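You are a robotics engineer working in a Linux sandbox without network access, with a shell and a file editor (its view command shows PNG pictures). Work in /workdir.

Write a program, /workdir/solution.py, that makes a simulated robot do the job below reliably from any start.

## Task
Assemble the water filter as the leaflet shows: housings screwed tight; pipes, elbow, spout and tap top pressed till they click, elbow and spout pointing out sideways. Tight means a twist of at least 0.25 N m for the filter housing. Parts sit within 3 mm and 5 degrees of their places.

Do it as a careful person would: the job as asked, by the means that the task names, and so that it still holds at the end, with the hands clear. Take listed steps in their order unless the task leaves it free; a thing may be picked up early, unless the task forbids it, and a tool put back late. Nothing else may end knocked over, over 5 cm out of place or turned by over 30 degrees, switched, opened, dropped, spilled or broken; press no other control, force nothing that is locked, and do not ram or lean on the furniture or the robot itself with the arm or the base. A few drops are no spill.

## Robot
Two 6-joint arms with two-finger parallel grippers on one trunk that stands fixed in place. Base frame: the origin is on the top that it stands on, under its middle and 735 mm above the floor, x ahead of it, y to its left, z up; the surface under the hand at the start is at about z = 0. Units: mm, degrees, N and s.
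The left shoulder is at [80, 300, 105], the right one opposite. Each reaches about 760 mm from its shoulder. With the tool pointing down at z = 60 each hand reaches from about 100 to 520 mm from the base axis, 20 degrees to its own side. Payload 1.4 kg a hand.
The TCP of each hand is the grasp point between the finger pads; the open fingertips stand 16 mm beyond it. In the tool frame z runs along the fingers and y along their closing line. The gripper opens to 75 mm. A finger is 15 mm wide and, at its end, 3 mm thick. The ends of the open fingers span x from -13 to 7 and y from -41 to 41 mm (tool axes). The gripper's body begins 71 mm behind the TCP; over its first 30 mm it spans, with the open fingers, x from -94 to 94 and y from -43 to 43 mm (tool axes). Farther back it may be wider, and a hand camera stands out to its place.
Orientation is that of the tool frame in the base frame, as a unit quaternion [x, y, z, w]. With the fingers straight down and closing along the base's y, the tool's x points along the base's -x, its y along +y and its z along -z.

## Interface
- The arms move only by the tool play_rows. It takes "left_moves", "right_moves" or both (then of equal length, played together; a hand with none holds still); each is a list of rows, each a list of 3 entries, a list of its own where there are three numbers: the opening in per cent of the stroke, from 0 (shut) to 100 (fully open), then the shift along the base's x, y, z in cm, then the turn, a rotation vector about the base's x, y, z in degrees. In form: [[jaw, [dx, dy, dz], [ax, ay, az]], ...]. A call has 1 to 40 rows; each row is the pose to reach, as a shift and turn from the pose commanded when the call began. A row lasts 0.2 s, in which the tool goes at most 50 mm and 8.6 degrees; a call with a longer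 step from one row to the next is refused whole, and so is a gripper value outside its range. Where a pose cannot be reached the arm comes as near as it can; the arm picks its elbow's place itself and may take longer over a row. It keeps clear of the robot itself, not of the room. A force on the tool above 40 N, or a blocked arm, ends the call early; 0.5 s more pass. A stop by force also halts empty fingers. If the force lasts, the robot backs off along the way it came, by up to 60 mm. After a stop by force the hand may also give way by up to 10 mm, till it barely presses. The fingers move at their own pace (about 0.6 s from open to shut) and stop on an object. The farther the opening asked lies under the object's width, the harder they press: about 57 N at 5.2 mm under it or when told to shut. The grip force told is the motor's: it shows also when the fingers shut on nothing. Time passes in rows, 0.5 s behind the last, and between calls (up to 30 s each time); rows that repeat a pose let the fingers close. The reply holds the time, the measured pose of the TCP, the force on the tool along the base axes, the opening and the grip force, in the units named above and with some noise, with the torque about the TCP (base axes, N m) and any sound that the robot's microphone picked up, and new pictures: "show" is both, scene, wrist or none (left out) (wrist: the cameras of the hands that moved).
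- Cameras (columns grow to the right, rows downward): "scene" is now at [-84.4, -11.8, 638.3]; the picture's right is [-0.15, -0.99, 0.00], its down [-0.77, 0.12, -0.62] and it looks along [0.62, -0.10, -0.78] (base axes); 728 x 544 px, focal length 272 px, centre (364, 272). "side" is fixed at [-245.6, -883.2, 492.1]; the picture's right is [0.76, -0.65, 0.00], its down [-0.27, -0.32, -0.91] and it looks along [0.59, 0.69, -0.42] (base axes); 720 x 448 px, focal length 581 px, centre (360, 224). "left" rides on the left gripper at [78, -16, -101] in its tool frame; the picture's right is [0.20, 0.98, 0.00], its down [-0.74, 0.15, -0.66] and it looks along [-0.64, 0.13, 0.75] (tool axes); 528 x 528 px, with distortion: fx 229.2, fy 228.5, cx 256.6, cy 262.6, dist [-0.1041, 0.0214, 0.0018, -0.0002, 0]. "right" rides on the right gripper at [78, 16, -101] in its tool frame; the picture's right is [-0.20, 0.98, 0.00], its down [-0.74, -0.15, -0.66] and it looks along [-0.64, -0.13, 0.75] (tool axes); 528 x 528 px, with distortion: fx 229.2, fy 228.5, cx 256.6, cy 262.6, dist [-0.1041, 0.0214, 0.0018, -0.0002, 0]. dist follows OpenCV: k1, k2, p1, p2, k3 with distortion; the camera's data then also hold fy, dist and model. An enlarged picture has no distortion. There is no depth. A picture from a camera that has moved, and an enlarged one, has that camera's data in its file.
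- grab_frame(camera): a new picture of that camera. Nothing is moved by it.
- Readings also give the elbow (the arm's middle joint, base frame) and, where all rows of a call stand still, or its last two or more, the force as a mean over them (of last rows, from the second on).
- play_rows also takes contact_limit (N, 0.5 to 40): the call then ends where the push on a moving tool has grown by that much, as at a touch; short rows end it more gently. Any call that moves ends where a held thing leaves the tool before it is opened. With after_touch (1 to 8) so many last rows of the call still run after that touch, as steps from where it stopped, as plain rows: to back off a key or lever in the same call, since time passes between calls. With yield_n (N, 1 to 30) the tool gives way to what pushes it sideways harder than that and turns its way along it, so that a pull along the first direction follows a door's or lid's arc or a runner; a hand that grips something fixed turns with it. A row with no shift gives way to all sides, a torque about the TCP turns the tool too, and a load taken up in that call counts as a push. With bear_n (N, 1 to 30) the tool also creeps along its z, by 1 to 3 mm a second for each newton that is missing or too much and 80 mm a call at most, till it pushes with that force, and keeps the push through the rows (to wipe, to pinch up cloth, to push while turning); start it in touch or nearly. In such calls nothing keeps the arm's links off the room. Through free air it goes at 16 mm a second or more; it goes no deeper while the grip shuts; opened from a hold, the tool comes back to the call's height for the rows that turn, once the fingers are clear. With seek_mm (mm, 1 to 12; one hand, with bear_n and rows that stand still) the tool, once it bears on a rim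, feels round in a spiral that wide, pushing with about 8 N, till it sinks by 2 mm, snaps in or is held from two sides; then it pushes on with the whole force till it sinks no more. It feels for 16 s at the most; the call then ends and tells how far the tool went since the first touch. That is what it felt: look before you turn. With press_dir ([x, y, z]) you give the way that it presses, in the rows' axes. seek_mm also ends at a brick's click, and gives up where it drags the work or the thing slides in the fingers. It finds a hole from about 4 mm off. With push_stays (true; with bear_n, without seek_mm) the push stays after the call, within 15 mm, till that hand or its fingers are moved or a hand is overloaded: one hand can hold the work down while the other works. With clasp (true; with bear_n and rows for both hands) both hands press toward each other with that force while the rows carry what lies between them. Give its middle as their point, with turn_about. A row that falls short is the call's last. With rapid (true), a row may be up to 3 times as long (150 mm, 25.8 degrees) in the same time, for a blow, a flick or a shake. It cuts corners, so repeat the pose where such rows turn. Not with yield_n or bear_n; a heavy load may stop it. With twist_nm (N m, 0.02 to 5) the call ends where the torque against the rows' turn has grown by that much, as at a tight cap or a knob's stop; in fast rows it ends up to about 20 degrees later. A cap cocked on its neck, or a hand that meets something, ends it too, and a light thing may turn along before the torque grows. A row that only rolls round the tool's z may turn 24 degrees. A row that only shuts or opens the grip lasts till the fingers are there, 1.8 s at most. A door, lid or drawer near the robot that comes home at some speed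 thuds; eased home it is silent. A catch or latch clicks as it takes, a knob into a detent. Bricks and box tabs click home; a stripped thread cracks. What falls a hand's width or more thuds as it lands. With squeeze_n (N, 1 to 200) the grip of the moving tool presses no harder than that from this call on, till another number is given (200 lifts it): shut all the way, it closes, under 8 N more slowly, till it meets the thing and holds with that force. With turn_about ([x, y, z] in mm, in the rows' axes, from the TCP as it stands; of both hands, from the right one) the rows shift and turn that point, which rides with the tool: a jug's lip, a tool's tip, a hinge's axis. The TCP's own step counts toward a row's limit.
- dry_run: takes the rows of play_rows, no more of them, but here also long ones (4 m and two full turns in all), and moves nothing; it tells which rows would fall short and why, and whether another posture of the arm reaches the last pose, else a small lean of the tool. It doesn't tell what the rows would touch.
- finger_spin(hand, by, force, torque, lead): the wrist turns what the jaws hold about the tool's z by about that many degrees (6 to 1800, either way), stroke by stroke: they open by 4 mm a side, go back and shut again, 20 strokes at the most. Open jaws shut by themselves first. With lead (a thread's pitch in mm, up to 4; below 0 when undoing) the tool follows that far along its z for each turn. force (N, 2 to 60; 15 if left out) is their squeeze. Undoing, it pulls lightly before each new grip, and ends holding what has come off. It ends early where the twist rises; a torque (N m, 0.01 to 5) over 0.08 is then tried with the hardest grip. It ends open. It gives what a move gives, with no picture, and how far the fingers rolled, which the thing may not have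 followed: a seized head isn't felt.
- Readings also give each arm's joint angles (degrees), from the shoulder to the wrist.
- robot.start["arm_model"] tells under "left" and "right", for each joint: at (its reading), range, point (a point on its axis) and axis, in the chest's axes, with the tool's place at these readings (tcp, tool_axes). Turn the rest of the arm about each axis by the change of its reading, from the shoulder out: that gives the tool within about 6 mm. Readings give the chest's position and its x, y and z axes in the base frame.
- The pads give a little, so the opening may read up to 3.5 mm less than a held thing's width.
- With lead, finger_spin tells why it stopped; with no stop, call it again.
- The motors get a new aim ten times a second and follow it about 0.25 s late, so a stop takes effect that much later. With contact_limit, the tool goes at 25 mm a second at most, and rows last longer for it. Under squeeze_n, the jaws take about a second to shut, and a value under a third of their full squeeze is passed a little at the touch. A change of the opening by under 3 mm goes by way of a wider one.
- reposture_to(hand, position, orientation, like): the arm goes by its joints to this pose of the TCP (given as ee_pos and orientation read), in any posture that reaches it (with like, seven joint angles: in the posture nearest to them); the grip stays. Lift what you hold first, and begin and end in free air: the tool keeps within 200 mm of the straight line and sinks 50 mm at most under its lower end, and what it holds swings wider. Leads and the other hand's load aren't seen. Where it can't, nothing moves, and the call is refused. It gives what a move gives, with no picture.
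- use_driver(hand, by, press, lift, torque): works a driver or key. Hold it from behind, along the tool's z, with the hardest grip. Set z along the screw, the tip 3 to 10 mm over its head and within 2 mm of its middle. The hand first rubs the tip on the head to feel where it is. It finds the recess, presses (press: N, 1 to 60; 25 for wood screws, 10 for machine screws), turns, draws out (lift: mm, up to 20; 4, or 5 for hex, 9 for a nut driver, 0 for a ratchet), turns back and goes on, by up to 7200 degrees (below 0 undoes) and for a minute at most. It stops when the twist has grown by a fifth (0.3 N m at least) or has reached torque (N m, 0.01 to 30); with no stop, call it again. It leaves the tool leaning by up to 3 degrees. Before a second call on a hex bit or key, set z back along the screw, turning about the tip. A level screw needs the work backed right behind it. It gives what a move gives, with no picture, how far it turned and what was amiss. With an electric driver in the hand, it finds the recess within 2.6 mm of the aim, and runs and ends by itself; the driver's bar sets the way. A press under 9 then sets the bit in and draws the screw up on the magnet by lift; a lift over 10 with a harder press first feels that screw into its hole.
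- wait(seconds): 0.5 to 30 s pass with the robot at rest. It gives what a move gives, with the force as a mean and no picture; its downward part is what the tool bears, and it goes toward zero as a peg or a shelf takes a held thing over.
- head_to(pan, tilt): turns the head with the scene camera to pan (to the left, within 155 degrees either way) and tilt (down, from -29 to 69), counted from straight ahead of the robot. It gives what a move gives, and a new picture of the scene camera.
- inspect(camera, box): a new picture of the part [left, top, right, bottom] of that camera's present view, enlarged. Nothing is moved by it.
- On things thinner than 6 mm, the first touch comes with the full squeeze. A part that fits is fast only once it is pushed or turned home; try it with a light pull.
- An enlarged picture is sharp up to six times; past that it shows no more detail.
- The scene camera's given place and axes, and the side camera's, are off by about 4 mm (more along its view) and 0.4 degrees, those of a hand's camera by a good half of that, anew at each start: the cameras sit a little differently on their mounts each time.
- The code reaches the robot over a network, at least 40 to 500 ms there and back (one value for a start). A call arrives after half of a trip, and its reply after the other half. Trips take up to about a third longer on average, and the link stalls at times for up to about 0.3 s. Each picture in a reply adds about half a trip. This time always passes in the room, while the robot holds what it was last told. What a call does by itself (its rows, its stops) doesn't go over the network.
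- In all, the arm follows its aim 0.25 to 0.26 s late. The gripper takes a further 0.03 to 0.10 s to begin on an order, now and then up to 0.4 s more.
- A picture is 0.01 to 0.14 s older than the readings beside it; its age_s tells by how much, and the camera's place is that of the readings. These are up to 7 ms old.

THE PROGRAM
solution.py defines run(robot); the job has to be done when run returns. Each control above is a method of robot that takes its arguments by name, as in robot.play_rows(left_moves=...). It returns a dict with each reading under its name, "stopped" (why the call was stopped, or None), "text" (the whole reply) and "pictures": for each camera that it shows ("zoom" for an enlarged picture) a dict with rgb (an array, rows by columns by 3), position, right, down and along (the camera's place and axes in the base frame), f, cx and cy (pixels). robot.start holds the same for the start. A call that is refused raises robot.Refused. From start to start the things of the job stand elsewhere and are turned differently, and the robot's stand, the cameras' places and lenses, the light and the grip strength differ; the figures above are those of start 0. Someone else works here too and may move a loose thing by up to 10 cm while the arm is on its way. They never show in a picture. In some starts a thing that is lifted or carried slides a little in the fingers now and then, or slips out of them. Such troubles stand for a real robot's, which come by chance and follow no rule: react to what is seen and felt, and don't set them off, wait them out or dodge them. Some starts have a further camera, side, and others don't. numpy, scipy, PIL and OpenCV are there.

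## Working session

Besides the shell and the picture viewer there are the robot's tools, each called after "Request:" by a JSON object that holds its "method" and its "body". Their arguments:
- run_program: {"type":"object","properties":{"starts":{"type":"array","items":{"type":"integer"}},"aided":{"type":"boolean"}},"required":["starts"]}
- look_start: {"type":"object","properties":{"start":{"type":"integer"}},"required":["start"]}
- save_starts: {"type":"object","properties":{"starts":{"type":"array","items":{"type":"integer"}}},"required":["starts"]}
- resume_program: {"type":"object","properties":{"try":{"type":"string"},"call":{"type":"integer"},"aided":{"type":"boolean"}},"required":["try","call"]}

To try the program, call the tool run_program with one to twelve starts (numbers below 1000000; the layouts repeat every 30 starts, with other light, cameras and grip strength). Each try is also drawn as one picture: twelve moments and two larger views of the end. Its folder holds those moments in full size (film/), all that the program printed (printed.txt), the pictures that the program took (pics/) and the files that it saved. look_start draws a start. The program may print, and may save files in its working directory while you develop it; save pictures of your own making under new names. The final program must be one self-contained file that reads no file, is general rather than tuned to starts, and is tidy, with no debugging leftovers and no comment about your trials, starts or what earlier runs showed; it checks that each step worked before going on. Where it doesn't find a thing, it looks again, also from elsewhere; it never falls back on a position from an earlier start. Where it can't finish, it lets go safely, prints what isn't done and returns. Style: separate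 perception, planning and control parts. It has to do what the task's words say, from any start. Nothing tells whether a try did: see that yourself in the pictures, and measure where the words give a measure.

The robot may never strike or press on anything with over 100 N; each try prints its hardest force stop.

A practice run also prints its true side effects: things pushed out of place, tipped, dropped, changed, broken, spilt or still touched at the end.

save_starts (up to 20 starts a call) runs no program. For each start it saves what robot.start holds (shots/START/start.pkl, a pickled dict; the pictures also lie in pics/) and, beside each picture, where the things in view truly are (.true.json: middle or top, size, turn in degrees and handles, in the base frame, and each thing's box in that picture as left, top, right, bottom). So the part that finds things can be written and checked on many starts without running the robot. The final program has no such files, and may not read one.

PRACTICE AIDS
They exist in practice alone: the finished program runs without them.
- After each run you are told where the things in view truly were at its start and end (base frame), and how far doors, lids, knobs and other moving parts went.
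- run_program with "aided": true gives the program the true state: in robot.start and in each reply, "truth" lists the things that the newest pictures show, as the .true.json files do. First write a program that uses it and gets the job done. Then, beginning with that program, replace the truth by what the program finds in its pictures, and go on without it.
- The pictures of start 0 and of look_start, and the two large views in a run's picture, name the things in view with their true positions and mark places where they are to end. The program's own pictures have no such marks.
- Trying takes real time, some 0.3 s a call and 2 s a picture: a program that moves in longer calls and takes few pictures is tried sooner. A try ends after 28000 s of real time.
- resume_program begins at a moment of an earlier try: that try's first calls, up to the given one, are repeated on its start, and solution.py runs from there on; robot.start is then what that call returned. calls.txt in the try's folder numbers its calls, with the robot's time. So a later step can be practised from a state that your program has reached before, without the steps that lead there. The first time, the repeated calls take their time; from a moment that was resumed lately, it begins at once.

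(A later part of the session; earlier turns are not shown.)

```bash
cd /workdir; cat src/s60*.py
```

```text
from s50_calibration import *  #DEV

# ======================================================================================
# PLANNING, GRASPS: how a part can be held, and by which route it gets to its place.
# Costs are pure numbers; putting a part down and taking it anew costs REGRASP.
# ======================================================================================

NEVER = 1e3
REGRASP = 7.0
PLAY = 13.0
LIFT = 38.0
SPINS = 24
PARKED = np.array([0.0, -28.0, 68.0, 50.0, 0.0, 0.0]) * DEG
# The fingertips may brush the table: plans take their spheres to be this much higher over it than they are.
BRUSH = 2.8 * FINGERTIPS


def opening_for(width):
    return np.minimum(width + PLAY, FULL_OPENING)


def pinches(kind):
    """Tool poses (part frame) that put a grip line between the pads, with the widths, the lengths held,
    and whether it is only the pads' corner that holds it."""
    small = kind.shape.reach < 40
    angles = np.arange(0, 360, 7.5 if small else 15.0) * DEG
    for a, b, half, closing in kind.grips:
        a, b = (np.array([0.0, 0.0, p]) if np.isscalar(p) else np.array(p, float) for p in (a, b))
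        axis, length = unit(b - a), norm(b - a)
        if closing is not None:
            closings = [closing, -closing]
        elif kind.is_round:
            closings = [EY]
        else:
            closings = turn(2, np.arange(0, 360, 15 if kind is PIPE else 30) * DEG)[:, :3, 0] @ frame_along(axis).T
        stops = [length / 2] if length < 15 else np.linspace(5.0, length - 5.0, 2 + int(length / 32))
        pads = [(max(-4.0, (FINGER_FRONT + finger_back(z)) / 2), z) for z in ((14.5, 12.0, 8.0) if length < 15 else (12.0, 4.0))]
        pads += [(3.8, 13.6), (-6.2, 13.6)] * (kind in (RING, TRIM))
        line = a + np.arange(0.25, length, 0.5)[:, None] * axis
        for y, stop, (pad_x, pad_z) in itertools.product(closings, stops, pads):
            z = -np.outer(np.cos(angles), axis) + np.outer(np.sin(angles), np.cross(y, axis))
            T = pose(np.stack([np.cross(y, z), np.tile(y, (len(z), 1)), z], -1), a + stop * axis) @ shift(x=-pad_x, z=-pad_z)
            x, _, deep = np.moveaxis(apply(inverse(T), line), -1, 0)
            held = ((np.abs(deep) < FINGER_TIP - 0.8) & (x < FINGER_FRONT - 1.2) & (x > finger_back(deep) + 1.2)).sum(1) / 2
            yield T[held > 1.4], np.full((held > 1.4).sum(), 2.0 * half), held[held > 1.4], abs(pad_x + 1.2) > 4.5


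class Grasps:
    """Ways to hold a part: T (tool in the part's frame), width, cost, and how far the hand backs off to be clear."""

    def __init__(self, T, width, cost, back):
        self.T, self.width, self.cost, self.back = T, width, cost, back

    def __len__(self):
        return len(self.T)

    def subset(self, keep):
        return Grasps(self.T[keep], self.width[keep], self.cost[keep], self.back[keep])

    def plus(self, T, width, back):
        return Grasps(np.r_[self.T, [T]], np.r_[self.width, width], np.r_[self.cost, 0.0], np.r_[self.back, back])


@functools.lru_cache(maxsize=None)
def grasps_of(kind, hand):
    lots = [(T, width, held, np.full(len(T), 1.5 * by_corner)) for T, width, held, by_corner in pinches(kind)]
    T, width, held, extra = (np.concatenate(v) for v in zip(*lots))
    body = Obstacles([kind.body])
    lever = norm(np.cross(T[:, :3, 1], apply(T, np.array([0.0, 0.0, 8.0])) - kind.shape.skin.mean(0)))
    grasps = Grasps(T, width, 14.0 / (held + 2.0) + lever / (20.0 + 2.0 * held) + 8.0 / width + extra, np.full(len(T), NEVER))

    def gaps(some, opening, back):
        points = apply(some.T @ shift(z=-back), hand_points(hand, opening))
        return body.gaps(points, HAND[:, 3] + (HAND[:, 2] < -30) * HAND[:, 5]).min(1)

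    grasps = grasps.subset(gaps(grasps, grasps.width, 0.0) > -1.0)
    for back in np.arange(0.0, 100.0, 9.0):
        todo = np.nonzero(grasps.back == NEVER)[0]
        some = grasps.subset(todo)
        gap = gaps(some, opening_for(some.width), back)
        grasps.back[todo] = np.where(gap < 3.0, np.inf, np.where((gap > 13.0) & (back > 20.0), back, NEVER))
    return grasps.subset(grasps.back < NEVER)


def reach_cost(margin):
    """From the room that the joints have left."""
    return np.where(margin > 2.5 * DEG, 2.5 * ramp(margin, 14 * DEG, 2.5 * DEG) ** 2, NEVER)


class Surroundings:
    """What one arm, and the part that it holds, must keep clear of. slack eases the margins, in mm and in degrees."""

    def __init__(self, world, arms, hand, without=(), slack=0.0):
        self.hand, self.arm, self.world, self.slack = hand, arms[hand].kinematics(), world, np.full(2, slack)
        neighbour = [arm_solid(other(hand), arms[other(hand)].q).grown(SELF_MARGIN)]
        self.all = Obstacles(world.obstacles(without).solids + neighbour)
        self.floors, self.things = Obstacles(world.floors), Obstacles(s for s in self.all.solids if s not in world.floors)
        self.strays = Obstacles(world.fixed + [part.solid() for part in world.loose() if part not in without])
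        self.housings = Obstacles(part.solid() for part in world.standing(without) if part.kind is HOUSING)

    def eased(self, millimetres, degrees):
        twin = copy.copy(self)
        twin.slack = self.slack + (millimetres, degrees)
        return twin

    def solve(self, tools):
        q, margin = self.arm.solve(tools)
        return q, margin + self.slack[1] * DEG

    def shunned_cost(self, tools):
        cost = np.zeros(len(tools))
        for T in self.world.shunned:
            alike = np.einsum("nij,ij->n", tools[:, :3, :3], T[:3, :3]) > 1.0 + 2.0 * math.cos(25 * DEG)
            cost += 5.0 * (alike & (norm(tools[:, :3, 3] - T[:3, 3]) < 25.0))
        return cost

    def hand_gaps(self, tools, opening):
        points, radii = apply(tools, hand_points(self.hand, opening)), HAND[:, 3] + HAND[:, 5]
        gaps = np.minimum(self.things.gaps(points, radii), self.floors.gaps(points + BRUSH[:, None] * EZ, radii))
        return gaps.min(-1) + self.slack[0]

    def above_floor(self, tool, opening):
        """A pose of the tool, raised if need be till the hand no more than touches the table, and whether it was."""
        gap = self.floors.gaps(apply(tool, hand_points(self.hand, opening)), HAND[:, 3]).min()
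        return lifted(tool, np.clip(-0.5 - gap, 0.0, 8.0) * EZ), gap < 1.0

    def arm_gaps(self, q):
        """The room round the arm, and between the hand and the arm's own foot and upper link."""
        frames = self.arm.frames(q)
        gaps = self.all.gaps(arm_points(frames), ARM[:, 4]).min(-1)
        own = apply(inverse(frames[1]) @ frames[6], hand_points(self.hand, FULL_OPENING)[HAND_SAMPLE])
        return np.minimum(gaps, UPPER_ARM.gaps(own, HAND[HAND_SAMPLE, 3]).min(-1))

    def blind_cost(self, tools, points):
        """For housings that stand between the hand's camera and points."""
        eyes = apply(tools, CAMERA_AT[self.hand])
        sight = eyes[:, None] + np.linspace(0.0, 0.85, 8)[:, None] * (points - eyes)[:, None]
        return 4.0 * ramp(self.housings.gaps(sight).min(-1), 14.0, -4.0)


UPPER_ARM = Obstacles([Rods.of([rod(-75, 264, 50 + SELF_MARGIN, ANY)])])


class Options:
    """The ways in which one hand can take or leave a part at one station. A candidate is a grasp with a pose of
    the part. Its cost is hopeful until it has been checked against the surroundings.
    rise: the way out of the station. leeway: how far above the station the part may be let go."""

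    def __init__(self, around, kind, grasps, station, poses, ids, extra=0.0, rise=LIFT * EZ, seated=False, leeway=0.0):
        self.around, self.kind, self.grasps, self.station, self.rise, self.seated = around, kind, grasps, station, rise, seated
        tools = station @ poses @ grasps.T[ids]
        q, margin = around.solve(tools)
        stretch = ramp(norm(tools[:, :2, 3] - ARM_FOOT[around.hand][:2]), 380.0, 700.0)
        cost = reach_cost(margin) + extra + 2.0 * stretch + around.shunned_cost(tools)
        self.kept = np.nonzero(cost < NEVER)[0]
        self.poses, self.ids, self.q, self.cost = poses, ids[self.kept], q[self.kept].astype(np.float32), cost[self.kept]
        self.checked, self.leeway = np.zeros(len(self.ids), bool), leeway

    def part_pose(self, k):
        return self.station @ self.poses[self.kept[k]]

    def tool(self, k):
        return self.part_pose(k) @ self.grasps.T[self.ids[k]]

    def by_grasp(self):
        costs = np.full(len(self.grasps), NEVER, np.float32)
        np.minimum.at(costs, self.ids, self.cost)
        return costs

    def best_for(self, grasp):
        return int(np.where(self.ids == grasp, self.cost, np.inf).argmin())

    def check(self, other_costs, count=60):
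        """Checks the most promising candidates: the hand open on its way in, and shut while it raises the part."""
        total = np.where(self.checked, np.inf, self.cost + other_costs[self.ids])
        some = np.argsort(total)[:count]
        some = some[~self.checked[some]]
        self.checked[some] = True
        around, tools, grasps = self.around, self.tool(some), self.grasps.subset(self.ids[some])
        rises = self.rise * np.linspace(0.0, 1.0, 2 + int(norm(self.rise) / 30))[1:, None]
        keys = np.stack([lifted(tools, self.leeway * EZ) @ shift(z=-grasps.back * share) for share in (0.0, 0.4, 1.0)]
                        + [lifted(tools, rise) for rise in rises])
        q, margin = around.solve(keys)
        margin = np.where(np.abs(q - q[0]).max((0, 2)) < 70 * DEG, margin, 0.0)
        self.cost[some] += np.maximum(reach_cost(margin[[2, -1]].min(0) + 1.0 * DEG) - reach_cost(margin[0]), 0.0)
        fine = self.cost[some] < NEVER
        some, keys, q, width = some[fine], keys[:, fine], q[:, fine], grasps.width[fine]
        shut = np.r_[keys[:1], keys[3:]]
        gaps = np.minimum(around.hand_gaps(keys[:3], opening_for(width)).min(0), around.hand_gaps(shut, width).min(0))
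        gaps = np.minimum(gaps, around.arm_gaps(q[[0, 2, -1]]).min(0) - 5.0)
        hulls = apply(self.part_pose(some), self.kind.hull) + np.r_[np.zeros((1, 3)), rises[:1] / 2, rises][:, None, None]
        carried = (around.strays if self.seated else around.all).gaps(hulls, far=5.0)
        scraped = (np.minimum(carried[0], 0.0) - carried[1:]).max((0, 2)) > 2.0
        self.cost[some] += np.where((gaps < -0.5) | scraped, NEVER, 2.5 * ramp(gaps, 5.0, -0.5) ** 2)
        self.cost[some] += around.blind_cost(keys[0], self.part_pose(some)[:, :3, 3])


def every_way(kind, grasps, spins=SPINS):
    """All pairs of a grasp and a move that leaves the part looking the same."""
    equals = kind.equals(spins)
    return np.repeat(equals, len(grasps), 0), np.tile(np.arange(len(grasps)), len(equals))


def floor_gaps(hand, tools, width):
    """How far the open hand stays above z = 0."""
    heights = (hand_points(hand, opening_for(width)) @ tools[:, 2, :3, None])[..., 0] + tools[:, 2, 3:]
    return (heights + BRUSH - HAND[:, 3] - HAND[:, 5]).min(1)


def set_on_floor(kind, T):
    return lifted(T, -apply(T, kind.corners)[..., 2].min(-1)[..., None] * EZ)


@functools.lru_cache(maxsize=None)
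def resting_poses(kind):
    return [set_on_floor(kind, rest @ pose(position=-kind.shape.middle)) for rest in kind.rests]


def floor_ways(kind, hand, grasps, rest, leaving):
    """The ways to take a part that rests on z = 0, or to leave it there; it may then be let go leaning
    by half the angle that would tip it over. Returns the part's poses, the grasps and extra costs."""
    equals, ids = every_way(kind, grasps, 12 if abs(rest[2, 2]) < 0.9 else SPINS)
    poses = rest @ equals
    tools = poses @ grasps.T[ids]
    likely = (tools[:, 2, 2] < -0.1) & (np.abs(tools[:, 2, 1]) < 0.55)
    poses, ids, tools = poses[likely], ids[likely], tools[likely]
    extra = np.where(floor_gaps(hand, tools, grasps.width[ids]) > 0.0, 0.0, NEVER)
    skin = apply(rest, kind.shape.skin)
    feet, heading = skin[skin[:, 2] < 1.2] - skin.mean(0), unit(tools[:, :3, 2] * (1, 1, 0) + 1e-9 * EX)
    tipping = np.arctan2((feet @ -heading.T).max(0), skin[:, 2].mean())
    for lean in np.array([5.0, 11.0, 18.0, 26.0, 34.0]) * DEG if leaving else ():
        some = np.nonzero((extra == NEVER) & (lean < 0.55 * tipping))[0]
        if len(some):
            tilts = pose(Rotation.from_rotvec(np.cross(heading[some], -EZ) * lean).as_matrix())
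            leaning = set_on_floor(kind, tilts @ poses[some])
            fine = floor_gaps(hand, leaning @ grasps.T[ids[some]], grasps.width[ids[some]]) > 1.0
            poses[some[fine]], extra[some[fine]] = leaning[fine], 0.5 + 3.0 * lean / tipping[some[fine]]
    fine = extra < NEVER
    return poses[fine], ids[fine], extra[fine]


def free_spots(world, kind, without):
    """Level places with room round them, spread over the reach of both arms."""
    x, y = np.meshgrid(np.arange(130.0, 520.0, 15.0), world.board[1, 3] + np.arange(-570.0, 571.0, 15.0))
    cells = np.stack([x.ravel(), y.ravel(), np.zeros(x.size)], 1)
    cells[:, 2] = world.floor(cells)
    radius = kind.shape.reach + 6.0
    level = (world.floor(cells[:, None] + radius * circle(np.eye(3), 12)) == cells[:, 2:]).all(1)
    cells = cells[level & (np.abs(cells[:, 1] - world.board[1, 3]) < TABLE_HALF_WIDTH - radius - 30.0)]
    things = Obstacles(solid for solid in world.obstacles(without).solids if solid not in world.floors)
    room = things.gaps(cells + 6.0 * EZ, radius, far=45.0)
    headroom = things.gaps(cells + 110.0 * EZ, far=130.0)
    spots = []
    for aim in ((330, 0), (210, 0), (430, 0), (320, 140), (320, -140), (340, 320), (340, -320), (260, 480), (260, -480)):
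        score = np.where(room > 8.0, room + 0.4 * headroom, -NEVER) - 0.5 * norm(cells[:, :2] - aim)
        if len(score) and score.max() > -40.0 and all(norm(cells[score.argmax()] - spot) > 45.0 for spot in spots):
            spots.append(cells[score.argmax()])
    return spots


def seating_cost(hand, kind, tools, place):
    """Seating is easier where the camera looks down on the place, but past a long part, and the hand pushes straight."""
    camera, axis = apply(tools, CAMERA_AT[hand]) - place[:3, 3], place[:3, 2]
    blind = ramp(unit(camera) @ axis, 0.55, 0.1) + 1.5 * ramp(norm(np.cross(camera, axis)), 65.0, 25.0) * (kind.shape.reach > 45.0)
    return 3.0 * blind + (1.0 + tools[:, :3, 2] @ axis) * (3.0 if kind.finish == "click" else 1.0)


def overhang_cost(hand, kind, grasps, slack):
    """Fingertips that reach down beside a pin would land on the rim of its hole."""
    tips = apply(grasps.T, hand_points(hand, grasps.width)[:, FINGERTIPS])[..., 2] - HAND[FINGERTIPS, 3]
    room = tips.min(1) + kind.leeway - kind.entry
    return np.where(room > 1.0 - 0.7 * slack, 1.5 * ramp(room, 4.0, 1.0), NEVER) * kind.pinned


class Leg:
    """One carry: a hand takes the part by a grasp and leaves it at a station."""

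    def __init__(self, grasp, take, leave, cost, final):
        self.hand, self.cost, self.final = leave.around.hand, cost, final
        self.T, self.width, self.back = leave.grasps.T[grasp], leave.grasps.width[grasp], leave.grasps.back[grasp]
        k = leave.best_for(grasp)
        self.target, self.rise, self.seated = leave.part_pose(k), leave.rise, leave.seated
        if take is not None:
            self.source, self.lift = take.part_pose(take.best_for(grasp)), take.rise


class Router:
    """Finds the cheapest route for a part: straight to its place, or by way of stops at which it is taken anew.
    Without a place, any stop is the goal. holding: (hand, grasp, width, back) if the part is in a hand."""

    def __init__(self, world, arms, part, place, holding=None, ignoring=(), favour=None, slack=0.0):
        self.world, self.part, self.kind, self.place = world, part, part.kind, place
        self.around = {hand: Surroundings(world, arms, hand, [part, *ignoring], slack) for hand in HANDS}
        self.grasps = {hand: grasps_of(part.kind, hand) for hand in HANDS}
        self.first, self.last, self.stops, self.start = {}, {}, [], {}
        if holding:
            self.grasps[holding[0]] = self.grasps[holding[0]].plus(*holding[1:])
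        for hand, grasps in self.grasps.items():
            self.start[hand] = np.full(len(grasps), NEVER, np.float32)
            if holding:
                self.start[hand][-1] = 0.0 if hand == holding[0] else NEVER
            else:
                self.first[hand] = self.first_options(hand, favour)
            if place is not None:
                self.last[hand] = self.seat_options(hand, place)

    def first_options(self, hand, favour):
        """favour: (hand, joints) from which the part has already been looked at."""
        kind, grasps, T = self.kind, self.grasps[hand], self.part.T
        poses, ids = every_way(kind, grasps)
        likely = (T[2, :3] @ (poses[:, :3, :3] @ grasps.T[ids, :3, 2:3]))[:, 0] < 0.3
        socketed = self.world.base_solids()[0].distance(T[None, :3, 3])[0] < 12.0 and T[2, 2] > 0.9
        options = Options(self.around[hand].eased(1.0, 0.0), kind, grasps, T, poses[likely], ids[likely], seated=socketed,
                          rise=max(LIFT, socketed * kind.hover) * EZ)
        if favour:
            options.cost += 2.5 * (ramp(np.abs(options.q - favour[1]).max(1), 0.15, 0.7) if hand == favour[0] else 1.0)
        return options

    def seat_options(self, hand, place):
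        kind, grasps, around = self.kind, self.grasps[hand], self.around[hand]
        poses, ids = every_way(kind, grasps)
        extra = seating_cost(hand, kind, place @ poses @ grasps.T[ids], place) + overhang_cost(hand, kind, grasps, around.slack[0])[ids]
        return Options(around, kind, grasps, place, poses, ids, extra, kind.hover * place[:3, 2], True, kind.leeway)

    def add_stops(self):
        """A stop is (options for leaving, options for taking), each for both hands."""
        kind, spots = self.kind, free_spots(self.world, self.kind, [self.part] * (self.place is not None))
        arounds = [self.around, {hand: around.eased(0.0, -4.0) for hand, around in self.around.items()}]
        for rest in resting_poses(kind):
            ways = [{hand: floor_ways(kind, hand, self.grasps[hand], rest, leaving) for hand in HANDS} for leaving in (1, 0)]
            yaws = [0.0] if kind.is_round and abs(rest[2, 2]) > 0.9 else np.arange(12) * 30 * DEG
            for spot, yaw in itertools.product(spots, yaws):
                station = pose(position=spot) @ turn(2, yaw)
                self.stops.append([{hand: Options(around[hand], kind, self.grasps[hand], station, *way[hand])
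                                    for hand in HANDS} for way, around in zip(ways, arounds)])
        for socket in SPARE_SOCKETS.get(kind, []) if self.place is not None else []:
            for yaw in np.arange(12) * 30 * DEG:
                options = {hand: self.seat_options(hand, self.world.base @ socket @ turn(2, yaw)) for hand in HANDS}
                self.stops.append([options, options])

    def search(self, rounds):
        """The first leg of the cheapest route, checking only what the cheapest routes so far rely on."""
        tables = {(way, hand): np.array([stop[way][hand].by_grasp() for stop in self.stops]).reshape(-1, len(grasps))
                  for way in (0, 1) for hand, grasps in self.grasps.items()}
        for _ in range(rounds):
            legs, cost = self.cheapest(tables)
            if cost >= NEVER:
                return None
            sound = True
            for hand, grasp, take, leave, before, after in legs:
                for (options, stop), way, rest in ((take, 1, after), (leave, 0, before)):
                    if options is not None and not options.checked[options.best_for(grasp)]:
                        options.check(rest)
                        sound = False
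                        if stop is not None:
                            tables[way, hand][stop] = options.by_grasp()
                            tables[1 - way, hand][stop] = self.stops[stop][1 - way][hand].by_grasp()
            if sound:
                _, grasp, take, leave, _, _ = legs[0]
                return Leg(grasp, take[0], leave[0], cost, leave[1] is None)
        return None

    def cheapest(self, tables):
        """Dynamic programming backward from the place, over up to three stops."""
        last = {hand: self.last[hand].by_grasp() if self.last else np.full(len(self.grasps[hand]), NEVER) for hand in HANDS}
        holding, lying = [last], []
        for _ in range(3 if self.stops else 0):
            takes = [(tables[1, hand] + self.grasps[hand].cost + holding[-1][hand]).min(1) for hand in HANDS]
            lying.append(REGRASP + np.min(takes, 0) * bool(self.last))
            holding.append({hand: np.minimum(last[hand], (tables[0, hand] + lying[-1][:, None]).min(0)) for hand in HANDS})
        takes = {hand: (self.first[hand].by_grasp() if self.first else self.start[hand]) + self.grasps[hand].cost for hand in HANDS}
        source, legs, cost = {hand: (self.first.get(hand), None) for hand in HANDS}, [], None
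        while True:
            ahead = holding.pop()
            hand = min(HANDS, key=lambda h: (takes[h] + ahead[h]).min())
            grasp = int((takes[hand] + ahead[hand]).argmin())
            cost = float(takes[hand][grasp] + ahead[hand][grasp]) if cost is None else cost
            after = ahead[hand] + self.grasps[hand].cost
            if cost >= NEVER or last[hand][grasp] <= ahead[hand][grasp]:
                return legs + [(hand, grasp, source[hand], (self.last.get(hand), None), takes[hand], after)], cost
            stop = int((tables[0, hand][:, grasp] + lying.pop()).argmin())
            legs.append((hand, grasp, source[hand], (self.stops[stop][0][hand], stop), takes[hand], after))
            if not self.last:
                return legs, cost
            takes = {h: tables[1, h][stop] + self.grasps[h].cost for h in HANDS}
            source = {h: (self.stops[stop][1][h], stop) for h in HANDS}

    def can_take(self):
        """Whether any grasp reaches the part where it lies."""
        for hand, options in self.first.items():
            while not options.checked.all() and not (options.cost[options.checked] < NEVER).any():
                options.check(self.grasps[hand].cost, 250)
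        return any((options.cost[options.checked] < NEVER).any() for options in self.first.values())

    def set_down_anyhow(self, hand):
        """A leg that lets the held part go as low over a free spot as it can, in whatever attitude."""
        kind, grasps, steps = self.kind, self.grasps[hand], np.arange(12) * 30 * DEG
        tools = turn(2, steps)[:, None, None] @ turn(1, math.pi - steps[:6] / 2)[:, None] @ turn(2, steps)
        poses = set_on_floor(kind, tools.reshape(-1, 4, 4) @ inverse(grasps.T[-1]))
        poses[:, :2, 3] -= apply(poses, kind.shape.middle)[:, :2]
        poses[:, 2, 3] += 2.0 + np.maximum(4.0 - floor_gaps(hand, poses @ grasps.T[-1], np.full(len(poses), grasps.width[-1])), 0.0)
        falls, legs = 0.2 * apply(poses, kind.shape.middle)[:, 2], []
        for spot in free_spots(self.world, kind, []):
            options = Options(self.around[hand], kind, grasps, pose(position=spot), poses, np.full(len(poses), -1), falls)
            options.check(np.zeros(len(grasps)), len(poses))
            if (options.cost < NEVER).any():
                legs.append(Leg(-1, None, options, options.cost.min(), False))
        return min(legs, key=lambda leg: leg.cost, default=None)

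    def best(self):
        if self.first and not self.can_take():
            return None
        direct = self.search(120) if self.last else None
        if direct is not None and direct.cost < REGRASP + 6.0:
            return direct
        self.add_stops()
        return self.search(250) or direct


class Stroke:
    """The best way to turn a housing clockwise in one grip: the hand, and its poses in the housing's frame."""

    STEP = 7.5 * DEG

    def __init__(self, world, arms, part):
        self.cost, count = NEVER, round(2 * math.pi / self.STEP)
        spins = turn(2, -np.arange(count) * self.STEP)
        for hand in HANDS:
            around, grasps = Surroundings(world, arms, hand, [part]), grasps_of(part.kind, hand)
            grasps = grasps.subset((grasps.T[:, 2, 2] < -0.2) & (grasps.T[:, 2, 3] > 80.0))
            for T, width, back in zip(grasps.T, grasps.width, grasps.back):
                tools = part.T @ spins @ T
                q, margin = around.arm.solve(tools)
                free, shunned = margin > 4.0 * DEG, around.shunned_cost(tools)
                if free.any():
                    gaps = np.minimum(around.hand_gaps(tools[free], FULL_OPENING), around.arm_gaps(q[free]) - 5.0)
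                    free[free] = gaps > 0.5
                for first, length in runs(free & (np.abs(np.roll(q, -1, 0) - q).max(1) < 3.0 * self.STEP), 22):
                    some = (first + np.arange(length)) % count
                    cost = 40.0 / length + 2.0 * (1.0 + T[2, 2]) + np.mean(reach_cost(margin[some])) + shunned[some].max()
                    ways_out = tools[some[[0, length // 2, -1]]] @ shift(z=-back)
                    if (cost < self.cost and around.arm.solve(ways_out[0])[1] > 0.5 * DEG
                            and around.hand_gaps(ways_out, FULL_OPENING).min() > 0.0):
                        self.hand, self.cost, self.width, self.back = hand, cost, width, back
                        self.T, self.angle = spins[first] @ T, (length - 1) * self.STEP


def recentred(frame, start, end):
    """A frame shifted most of the way toward the upright axis about which the tool has turned."""
    move = inverse(frame) @ end @ inverse(start) @ frame
    turning = np.eye(2) - move[:2, :2]
    centre = np.linalg.solve(turning.T @ turning + 0.8 * np.eye(2), turning.T @ apply(move, 100.0 * EZ)[:2])
    return frame @ shift(*np.clip(centre, -4.0, 4.0))


def runs(mask, longest):
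    """The stretches of a cyclic mask, as first index and length, cut to a longest length."""
    twice = np.r_[mask, mask, False]
    lengths = [min(longest, int(twice[first:].argmin())) for first in range(len(mask))]
    return [(first, length) for first, length in enumerate(lengths) if length > 3]


def blockers(world, arms, part, place):
    """The loose parts, nearest first, without which a part would have a route."""
    spots = [part.middle] + ([] if place is None else [place[:3, 3]])
    distance = lambda other: min(other.solid().distance(np.array(spots)))
    near = sorted((other for other in world.loose() if other is not part and distance(other) < 220.0), key=distance)
    if not near or Router(world, arms, part, place, ignoring=near).best() is None:
        return
    for other in near[::-1]:
        fewer = [kept for kept in near if kept is not other]
        if fewer and Router(world, arms, part, place, ignoring=fewer).best() is not None:
            near = fewer
    yield from near
```

```bash
cd /workdir; cat src/s65*.py src/s70*.py
```

```text
from s60_grasps import *  #DEV

# ======================================================================================
# PLANNING, PATHS: moves through free air, and postures from which the hand's camera sees well.
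# ======================================================================================

CRUISING_HEIGHT = 150.0


class Pathfinder:
    """Paths for one arm. load: points (tool frame) of what it carries."""

    def __init__(self, around, opening, load, random):
        self.around, self.arm, self.random = around, around.arm, random
        self.points = np.r_[hand_points(around.hand, opening), load]
        self.radii = np.r_[HAND[:, 3] + HAND[:, 5], np.ones(len(load))]

    def room(self, q):
        """For postures: the room round the arm, the hand and its load, and the height of their lowest point."""
        tools = self.arm.tool(q)
        points = apply(tools, self.points)
        gaps = np.minimum(self.around.all.gaps(points, self.radii).min(-1), self.around.arm_gaps(q))
        solved, margin = self.arm.solve(tools)
        steady = (margin > -1.5 * DEG) & (np.abs(solved - q).max(-1) < 1e-3)
        return np.where(steady, gaps, -NEVER), (points[..., 2] - self.radii).min(-1)

    def edge_cost(self, a, b, least):
        """Seconds for a straight move of the joints, more where it passes close to things or sweeps low."""
        if not np.abs(a - b).max():
            return 0.0
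        rough = apply(self.arm.tool(np.linspace(a, b, 5)), self.points[::9])
        length = norm(np.diff(rough, axis=0)).sum(0).max()
        q = np.linspace(a, b, 3 + int(length / 14))
        gaps, lowest = self.room(q)
        if gaps.min() < least:
            return NEVER
        sweep = norm(np.diff(self.arm.tool(q)[:, :2, 3], axis=0))
        low = ramp(lowest[1:], CRUISING_HEIGHT, CRUISING_HEIGHT - 60.0) @ sweep
        return 0.4 + max(length / 230.0, np.abs(a - b).max() / 0.7) + low / 90.0 + length / 12.0 * np.mean(ramp(gaps, 22.0, 0.0) ** 2)

    def path(self, start, goal):
        """Joint waypoints after the start, or None. Both ends may first be raised by the shoulder."""
        least = min(2.0, self.room(np.array([start, goal]))[0].min() - 1.0)
        direct = self.edge_cost(start, goal, least)
        if direct < 1.0 + max(np.abs(start - goal).max() / 0.6, norm(difference(*self.arm.tool(np.array([start, goal])))[:3]) / 180):
            return [goal]
        raises = np.array([(0, 0), (-6, 0), (-14, 0), (-24, 0), (-16, 10), (-34, 14)]) @ np.eye(6)[1:3] * DEG
        ups, downs = ([(self.edge_cost(end, end + r, least), end + r) for r in raises] for end in (start, goal))
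        ups, downs = ([entry for entry in side if entry[0] < NEVER] for side in (ups, downs))
        best = (direct, [goal])
        for (up, a), (down, b) in sorted(itertools.product(ups, downs), key=lambda pair: pair[0][0] + pair[1][0]):
            if up + down + np.abs(a - b).max() / 0.7 < best[0]:
                best = min(best, (up + self.edge_cost(a, b, least) + down, [a, b, goal]), key=lambda entry: entry[0])
        for _ in range(60 if best[0] >= NEVER and ups and downs else 0):
            (up, a), (down, b) = (side[self.random.integers(len(side))] for side in (ups, downs))
            via = (a + b + PARKED * self.random.uniform(0, 1)) / 2 + self.random.normal(size=6) * 0.3
            via = via.clip(JOINT_LOW + 0.1, JOINT_HIGH - 0.1)
            cost = up + down + self.edge_cost(a, via, least)
            if cost < best[0]:
                best = min(best, (cost + self.edge_cost(via, b, least), [a, via, b, goal]), key=lambda entry: entry[0])
        return best[1] if best[0] < NEVER else None

    def viewpoints(self, point, distances, screens, lowest=35.0):
        """Free postures from which the camera has a point in plain view, and the camera's places."""
        count, random, hand = 2500, self.random, self.around.hand
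        height, heading = np.arcsin(random.uniform(math.sin(lowest * DEG), 1.0, count)), random.uniform(0, 2 * math.pi, count)
        away = np.c_[np.cos(height) * np.cos(heading), np.cos(height) * np.sin(heading), np.sin(height)]
        eyes = point + away * random.uniform(*distances, (count, 1))
        sight = frame_along(unit((-0.3, -0.004 * CAMERA_SIDE[hand], 1.0)))
        facing = turn(2, heading) @ turn(1, -math.pi / 2 - height) @ turn(2, random.uniform(0, 2 * math.pi, count))
        tools = pose(facing[:, :3, :3] @ sight.T, eyes) @ pose(position=-CAMERA_AT[hand])
        q, margin = self.arm.solve(tools)
        some = np.nonzero(margin > 7 * DEG)[0][:150]
        some = some[self.room(q[some])[0] > 20.0]
        some = [k for k in some if not any(screen.hide(point[None] + 30.0 * away[k], eyes[k])[0] for screen in screens)]
        return q[some], eyes[some]


class Survey:
    """Which spots of the table still need a look from a hand. Those hidden from the head count most;
    a thorough survey takes in all the others too."""

    def __init__(self, world, head, thorough):
        x, y = np.meshgrid(np.arange(60.0, 680.0, 22.0), world.board[1, 3] + np.arange(-605.0, 606.0, 22.0))
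        cells = np.stack([x.ravel(), y.ravel(), np.zeros(x.size)], 1)
        cells[:, 2] = np.where(world.over_base(cells), world.base[2, 3], world.floor(cells)) + 12.0
        self.cells = cells[world.on_table(cells) & (world.obstacles().gaps(cells) > 6.0)]
        self.world, self.on_base, self.least = world, thorough, 1.5 if thorough else 5.0
        hidden = head.hidden(self.cells, world.screens() + world.fittings)
        self.need = np.where(hidden, 1.0, 0.12 * thorough)
        self.near = norm(self.cells[:, None] - self.cells) < 110.0

    def worth_while(self):
        return (self.near @ self.need).max() > self.least

    def next_aim(self):
        around = self.near[(self.near @ self.need).argmax()]
        aim = np.average(self.cells[around], 0, self.need[around])
        self.need[around] *= 0.6
        return aim

    def best_eye(self, aim, eyes):
        around, screens = norm(self.cells - aim) < 140.0, self.world.screens() + self.world.fittings
        hidden = [np.any([screen.hide(self.cells[around], eye) for screen in screens], 0) for eye in eyes]
        return np.argmin(np.array(hidden) @ self.need[around])

    def seen(self, view):
        clear = view.inside(view.project(self.cells), 30) & ~view.hidden(self.cells, self.world.screens() + self.world.fittings)
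        self.need[clear] *= 0.1
from s65_paths import *  #DEV
from devlog import log, show, now, checkpoint, restore, Tap  #DEV

# ======================================================================================
# CONTROL, ONE ARM: rows for the robot, with the joints' friction and sag allowed for.
# ======================================================================================

JOINT_STIFFNESS = np.array([80.0, 80.0, 80.0, 10.0, 10.0, 10.0])
FRICTION_BAND = np.array([0.35, 0.62, 0.75, 0.5, 0.5, 0.42]) * DEG


class Trouble(Exception):
    """A step did not go as planned."""


class Stopped(Trouble):
    """The robot ended a move early."""


def row_load(a, b):
    """The share of a row's longest step that lies between two tool poses."""
    step = difference(a, b)
    return max(norm(step[:3]) / 47.0, norm(step[3:]) / (8.1 * DEG))


class Arm:
    """q is what the joints read, aim what their motors were last told; both follow the robot's replies."""

    def __init__(self, robot, hand, calibration):
        self.robot, self.hand, self.calibration = robot, hand, calibration
        self.opening, self.heard = FULL_OPENING, []
        self.note(robot.start)
        self.aim, self.signs, self.in_step = self.q, np.ones(6), True
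        # For each joint, the aim leads the reading by sag + sign * band; both are learnt on the way.
        self.play_model = np.c_[np.zeros(6), FRICTION_BAND]
        self.play_spread = np.tile(np.diag([0.3 * DEG, 0.15 * DEG]) ** 2, (6, 1, 1))
        self.learnt_at = self.q

    def note(self, reply):
        self.q = solve_joints(self.hand, pose_from_reading(reply, self.hand))[0]
        self.width = reply[self.hand + "_width"]
        self.heard += re.findall(r"[a-z]+", str(reply.get("heard", "")))
        self.reply = reply  #DEV

    @property
    def posture(self):
        return self.q, (self.aim - self.q) / DEG

    @property
    def tool(self):
        return self.calibration.tool(self.hand, self.posture)

    @property
    def camera_frame(self):
        return self.tool @ self.calibration.mount(self.hand)

    def kinematics(self):
        return self.calibration.kinematics(self.hand)

    def lead(self, signs):
        return self.play_model[:, 0] + signs * self.play_model[:, 1]

    def joints_for(self, tool, signs=0.0):
        return self.calibration.joints_for(self.hand, tool, self.lead(signs) / DEG)

    def synchronise(self, q=None):
        """Makes the commanded pose known again by commanding it outright, or else does so after the next move."""
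        self.aim = self.q if q is None else q
        T = forward(self.hand, self.aim)
        try:
            self.note(self.robot.reposture_to(hand=self.hand, position=T[:3, 3].tolist(),
                                              orientation=Rotation.from_matrix(T[:3, :3]).as_quat().tolist()))
            self.in_step = True
        except self.robot.Refused:
            self.in_step = False

    def play(self, aims, opening=None, **options):
        """Plays joint aims as rows, with further rows put in where a step is too long."""
        self.opening = self.opening if opening is None else float(np.clip(opening, 0.0, FULL_OPENING))
        rows = [self.aim]
        for aim in np.clip(aims, JOINT_LOW - 1.3 * DEG, JOINT_HIGH + 1.3 * DEG):
            count = math.ceil(row_load(forward(self.hand, rows[-1]), forward(self.hand, aim)) * 1.02) or 1
            rows += list(np.linspace(rows[-1], aim, count + 1)[1:])
        rows = rows[1:]
        while rows:
            steps = [difference(T, forward(self.hand, self.aim)) for T in forward(self.hand, np.array(rows[:40]))]
            steps = list(itertools.takewhile(lambda step: norm(step[3:]) < 160 * DEG, steps))
            moves = [[100.0 * self.opening / FULL_OPENING, (s[:3] / 10).tolist(), (s[3:] / DEG).tolist()] for s in steps]
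            reply = self.robot.play_rows(**{self.hand + "_moves": moves}, **options)
            self.note(reply)
            self.aim, rows = rows[len(steps) - 1], rows[len(steps):]
            if reply["stopped"]:
                self.synchronise()
                raise Stopped(f"the {self.hand} arm was stopped: {reply['stopped']}")
            if "out of reach" in reply["text"]:
                self.synchronise()
                raise Trouble(f"the {self.hand} arm fell short of a pose")

    def travel(self, waypoints, opening=None):
        """Straight moves of the joints through free air, eased at every corner."""
        corners = [self.aim] + [q for q, before in zip(waypoints, [self.q] + list(waypoints)) if np.abs(q - before).max() > 1e-4]
        if len(corners) < 2:
            return
        last = corners[-1] - (corners[-2] if len(corners) > 2 else self.q)
        self.signs = np.where(np.abs(last) > 0.3 * DEG, np.sign(last), self.signs)
        corners[-1] = corners[-1] + self.lead(self.signs * ramp(np.abs(last), 0.1 * DEG, 0.5 * DEG))
        aims = []
        for a, b in zip(corners, corners[1:]):
            poses = forward(self.hand, np.linspace(a, b, 13))
            loads = np.cumsum([0.0] + [max(row_load(*pair), np.abs(b - a).max() / (144 * DEG), 1e-6) for pair in zip(poses, poses[1:])])
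            count = math.ceil(loads[-1] + 1.3)
            speeds = np.minimum(1.0, np.minimum(0.5 + 0.5 * np.arange(count), 0.25 + 0.45 * np.arange(count)[::-1]))
            shares = np.interp(np.cumsum(speeds) / speeds.sum() * loads[-1], loads, np.linspace(0.0, 1.0, 13))
            aims += list(a + shares[:, None] * (b - a))
        self.play(aims, opening)
        if not self.in_step:
            self.synchronise(self.aim)

    def slide(self, goal, speed=60.0, opening=None):
        """Moves the tool on a straight line to a true pose."""
        start = self.tool
        count = max(2, math.ceil(row_load(start, goal) * 235.0 / speed))
        line = np.array([self.joints_for(between(start, goal, share)) for share in np.arange(count + 1) / count])
        travel = line[-1] - line[0]
        moving = np.abs(travel) > 0.25 * DEG
        self.signs = np.where(moving, np.sign(travel), self.signs)
        line = line[1:] + self.joints_for(goal, self.signs) - line[-1]
        self.play(line + np.where(moving, self.lead(self.signs), self.aim - self.q), opening)

    def glide(self, goal, run_up, free=True):
        """Comes exactly to a true pose from the one that lies off it by the vector run_up. Every joint ends by
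        moving one way, against its friction, whose lead is known. free: nothing is in the way, so that the
        error tells about the joints. Returns what is left of the error."""
        travel = self.joints_for(goal) - self.joints_for(lifted(goal, run_up))
        signs = np.where(np.abs(travel) > 0.15 * DEG, np.sign(travel), self.signs)
        end = self.joints_for(goal, signs)
        spare = signs * np.maximum(0.45 * DEG - signs * travel, 0.0)
        start = end - travel - spare
        behind = signs * (start - self.q) > -0.1 * DEG
        aims = [start + self.lead(np.where(behind, signs, -signs))] * (1 if behind.all() else 3)
        left = np.linspace(1.0, 0.0, 6 + int(norm(run_up) / 9))[1:, None]
        line = np.array([self.joints_for(lifted(goal, run_up * share ** 1.6), signs) for share in left[:, 0]])
        self.play(aims + list(line - spare * left ** 2.5 + self.lead(signs)))
        self.signs = signs
        miss = difference(self.tool, goal)
        log("   glide", miss[:3], "dq", (self.q - end) * signs / DEG)  #DEV
        if free and np.abs(self.q - end).max() < 1.0 * DEG:
            self.learn_play()
        return miss

    def home_in(self, goal, run_up, free):
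        """Glides to just short of a pose, which teaches it the joints' sag there, and then to the pose."""
        way = unit(run_up)
        self.glide(lifted(goal, 7.0 * way), run_up - 7.0 * way)
        return self.glide(goal, 10.0 * way, free)

    def learn_play(self):
        self.play_spread[:, 0, 0] += (0.04 * DEG) ** 2 + (0.4 * DEG * min(norm(self.q - self.learnt_at), 1.0)) ** 2
        causes = np.c_[np.ones(6), self.signs]
        pull = np.einsum("jab,jb->ja", self.play_spread, causes)
        gain = pull / (np.sum(pull * causes, 1) + (0.06 * DEG) ** 2)[:, None]
        self.play_model += gain * (self.aim - self.q - self.lead(self.signs))[:, None]
        self.play_spread -= gain[:, :, None] * pull[:, None]
        self.learnt_at = self.q

    def signs_along(self, travel):
        """Which way each joint's friction works during a motion of the joints; 0 for those that hardly move."""
        return np.clip(travel / (0.12 * np.abs(travel).max() + 1e-9), -1.0, 1.0)

    def load(self, point, signs=0.0):
        """The force (N) and torque (N m) that the motors' springs put on the work at a point."""
        effects = joint_effects(self.hand, self.q, point) * np.array([1e-3] * 3 + [1.0] * 3)[:, None]
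        return np.linalg.solve(effects.T, JOINT_STIFFNESS * (self.aim - self.q - self.lead(signs)))

    def strain(self, load, point, q):
        """The lead of the aims that makes the motors put a force and a torque on a point."""
        return joint_effects(self.hand, q, point).T @ (load * (1e-3, 1e-3, 1e-3, 1.0, 1.0, 1.0)) / JOINT_STIFFNESS

    def bear(self, load, point, step, rows=3):
        """Leans on the work with a force and a torque, and follows it by a small step if it gives way.
        Returns by how much the point shifted and turned."""
        before, travel = self.tool, np.linalg.solve(joint_effects(self.hand, self.q, point), step)
        aim = self.q + travel + self.lead(self.signs_along(travel)) + self.strain(load, point, self.q)
        self.play(np.linspace(self.aim, aim, rows + 1)[1:])
        return difference(self.tool @ inverse(before) @ pose(position=point), pose(position=point))

    def relax(self):
        """Takes the push off the work."""
        calm = self.q + self.lead(0.0)
        self.play([(self.aim + calm) / 2, calm])

    def grip(self, opening, **options):
        self.play([self.aim] * 2, opening, **options)

    def follow(self, tools, **options):
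        """Moves the tool through true poses, one a row, with the friction of each joint allowed for."""
        line = np.array([self.joints_for(tool) for tool in tools])
        signs = np.array([self.signs_along(step) for step in np.gradient(line, axis=0)])
        self.signs = np.where(np.abs(signs[-1]) > 0.5, np.sign(signs[-1]), self.signs)
        self.play([q + self.lead(s) for q, s in zip(line, signs)], **options)
        return signs[-1]
```

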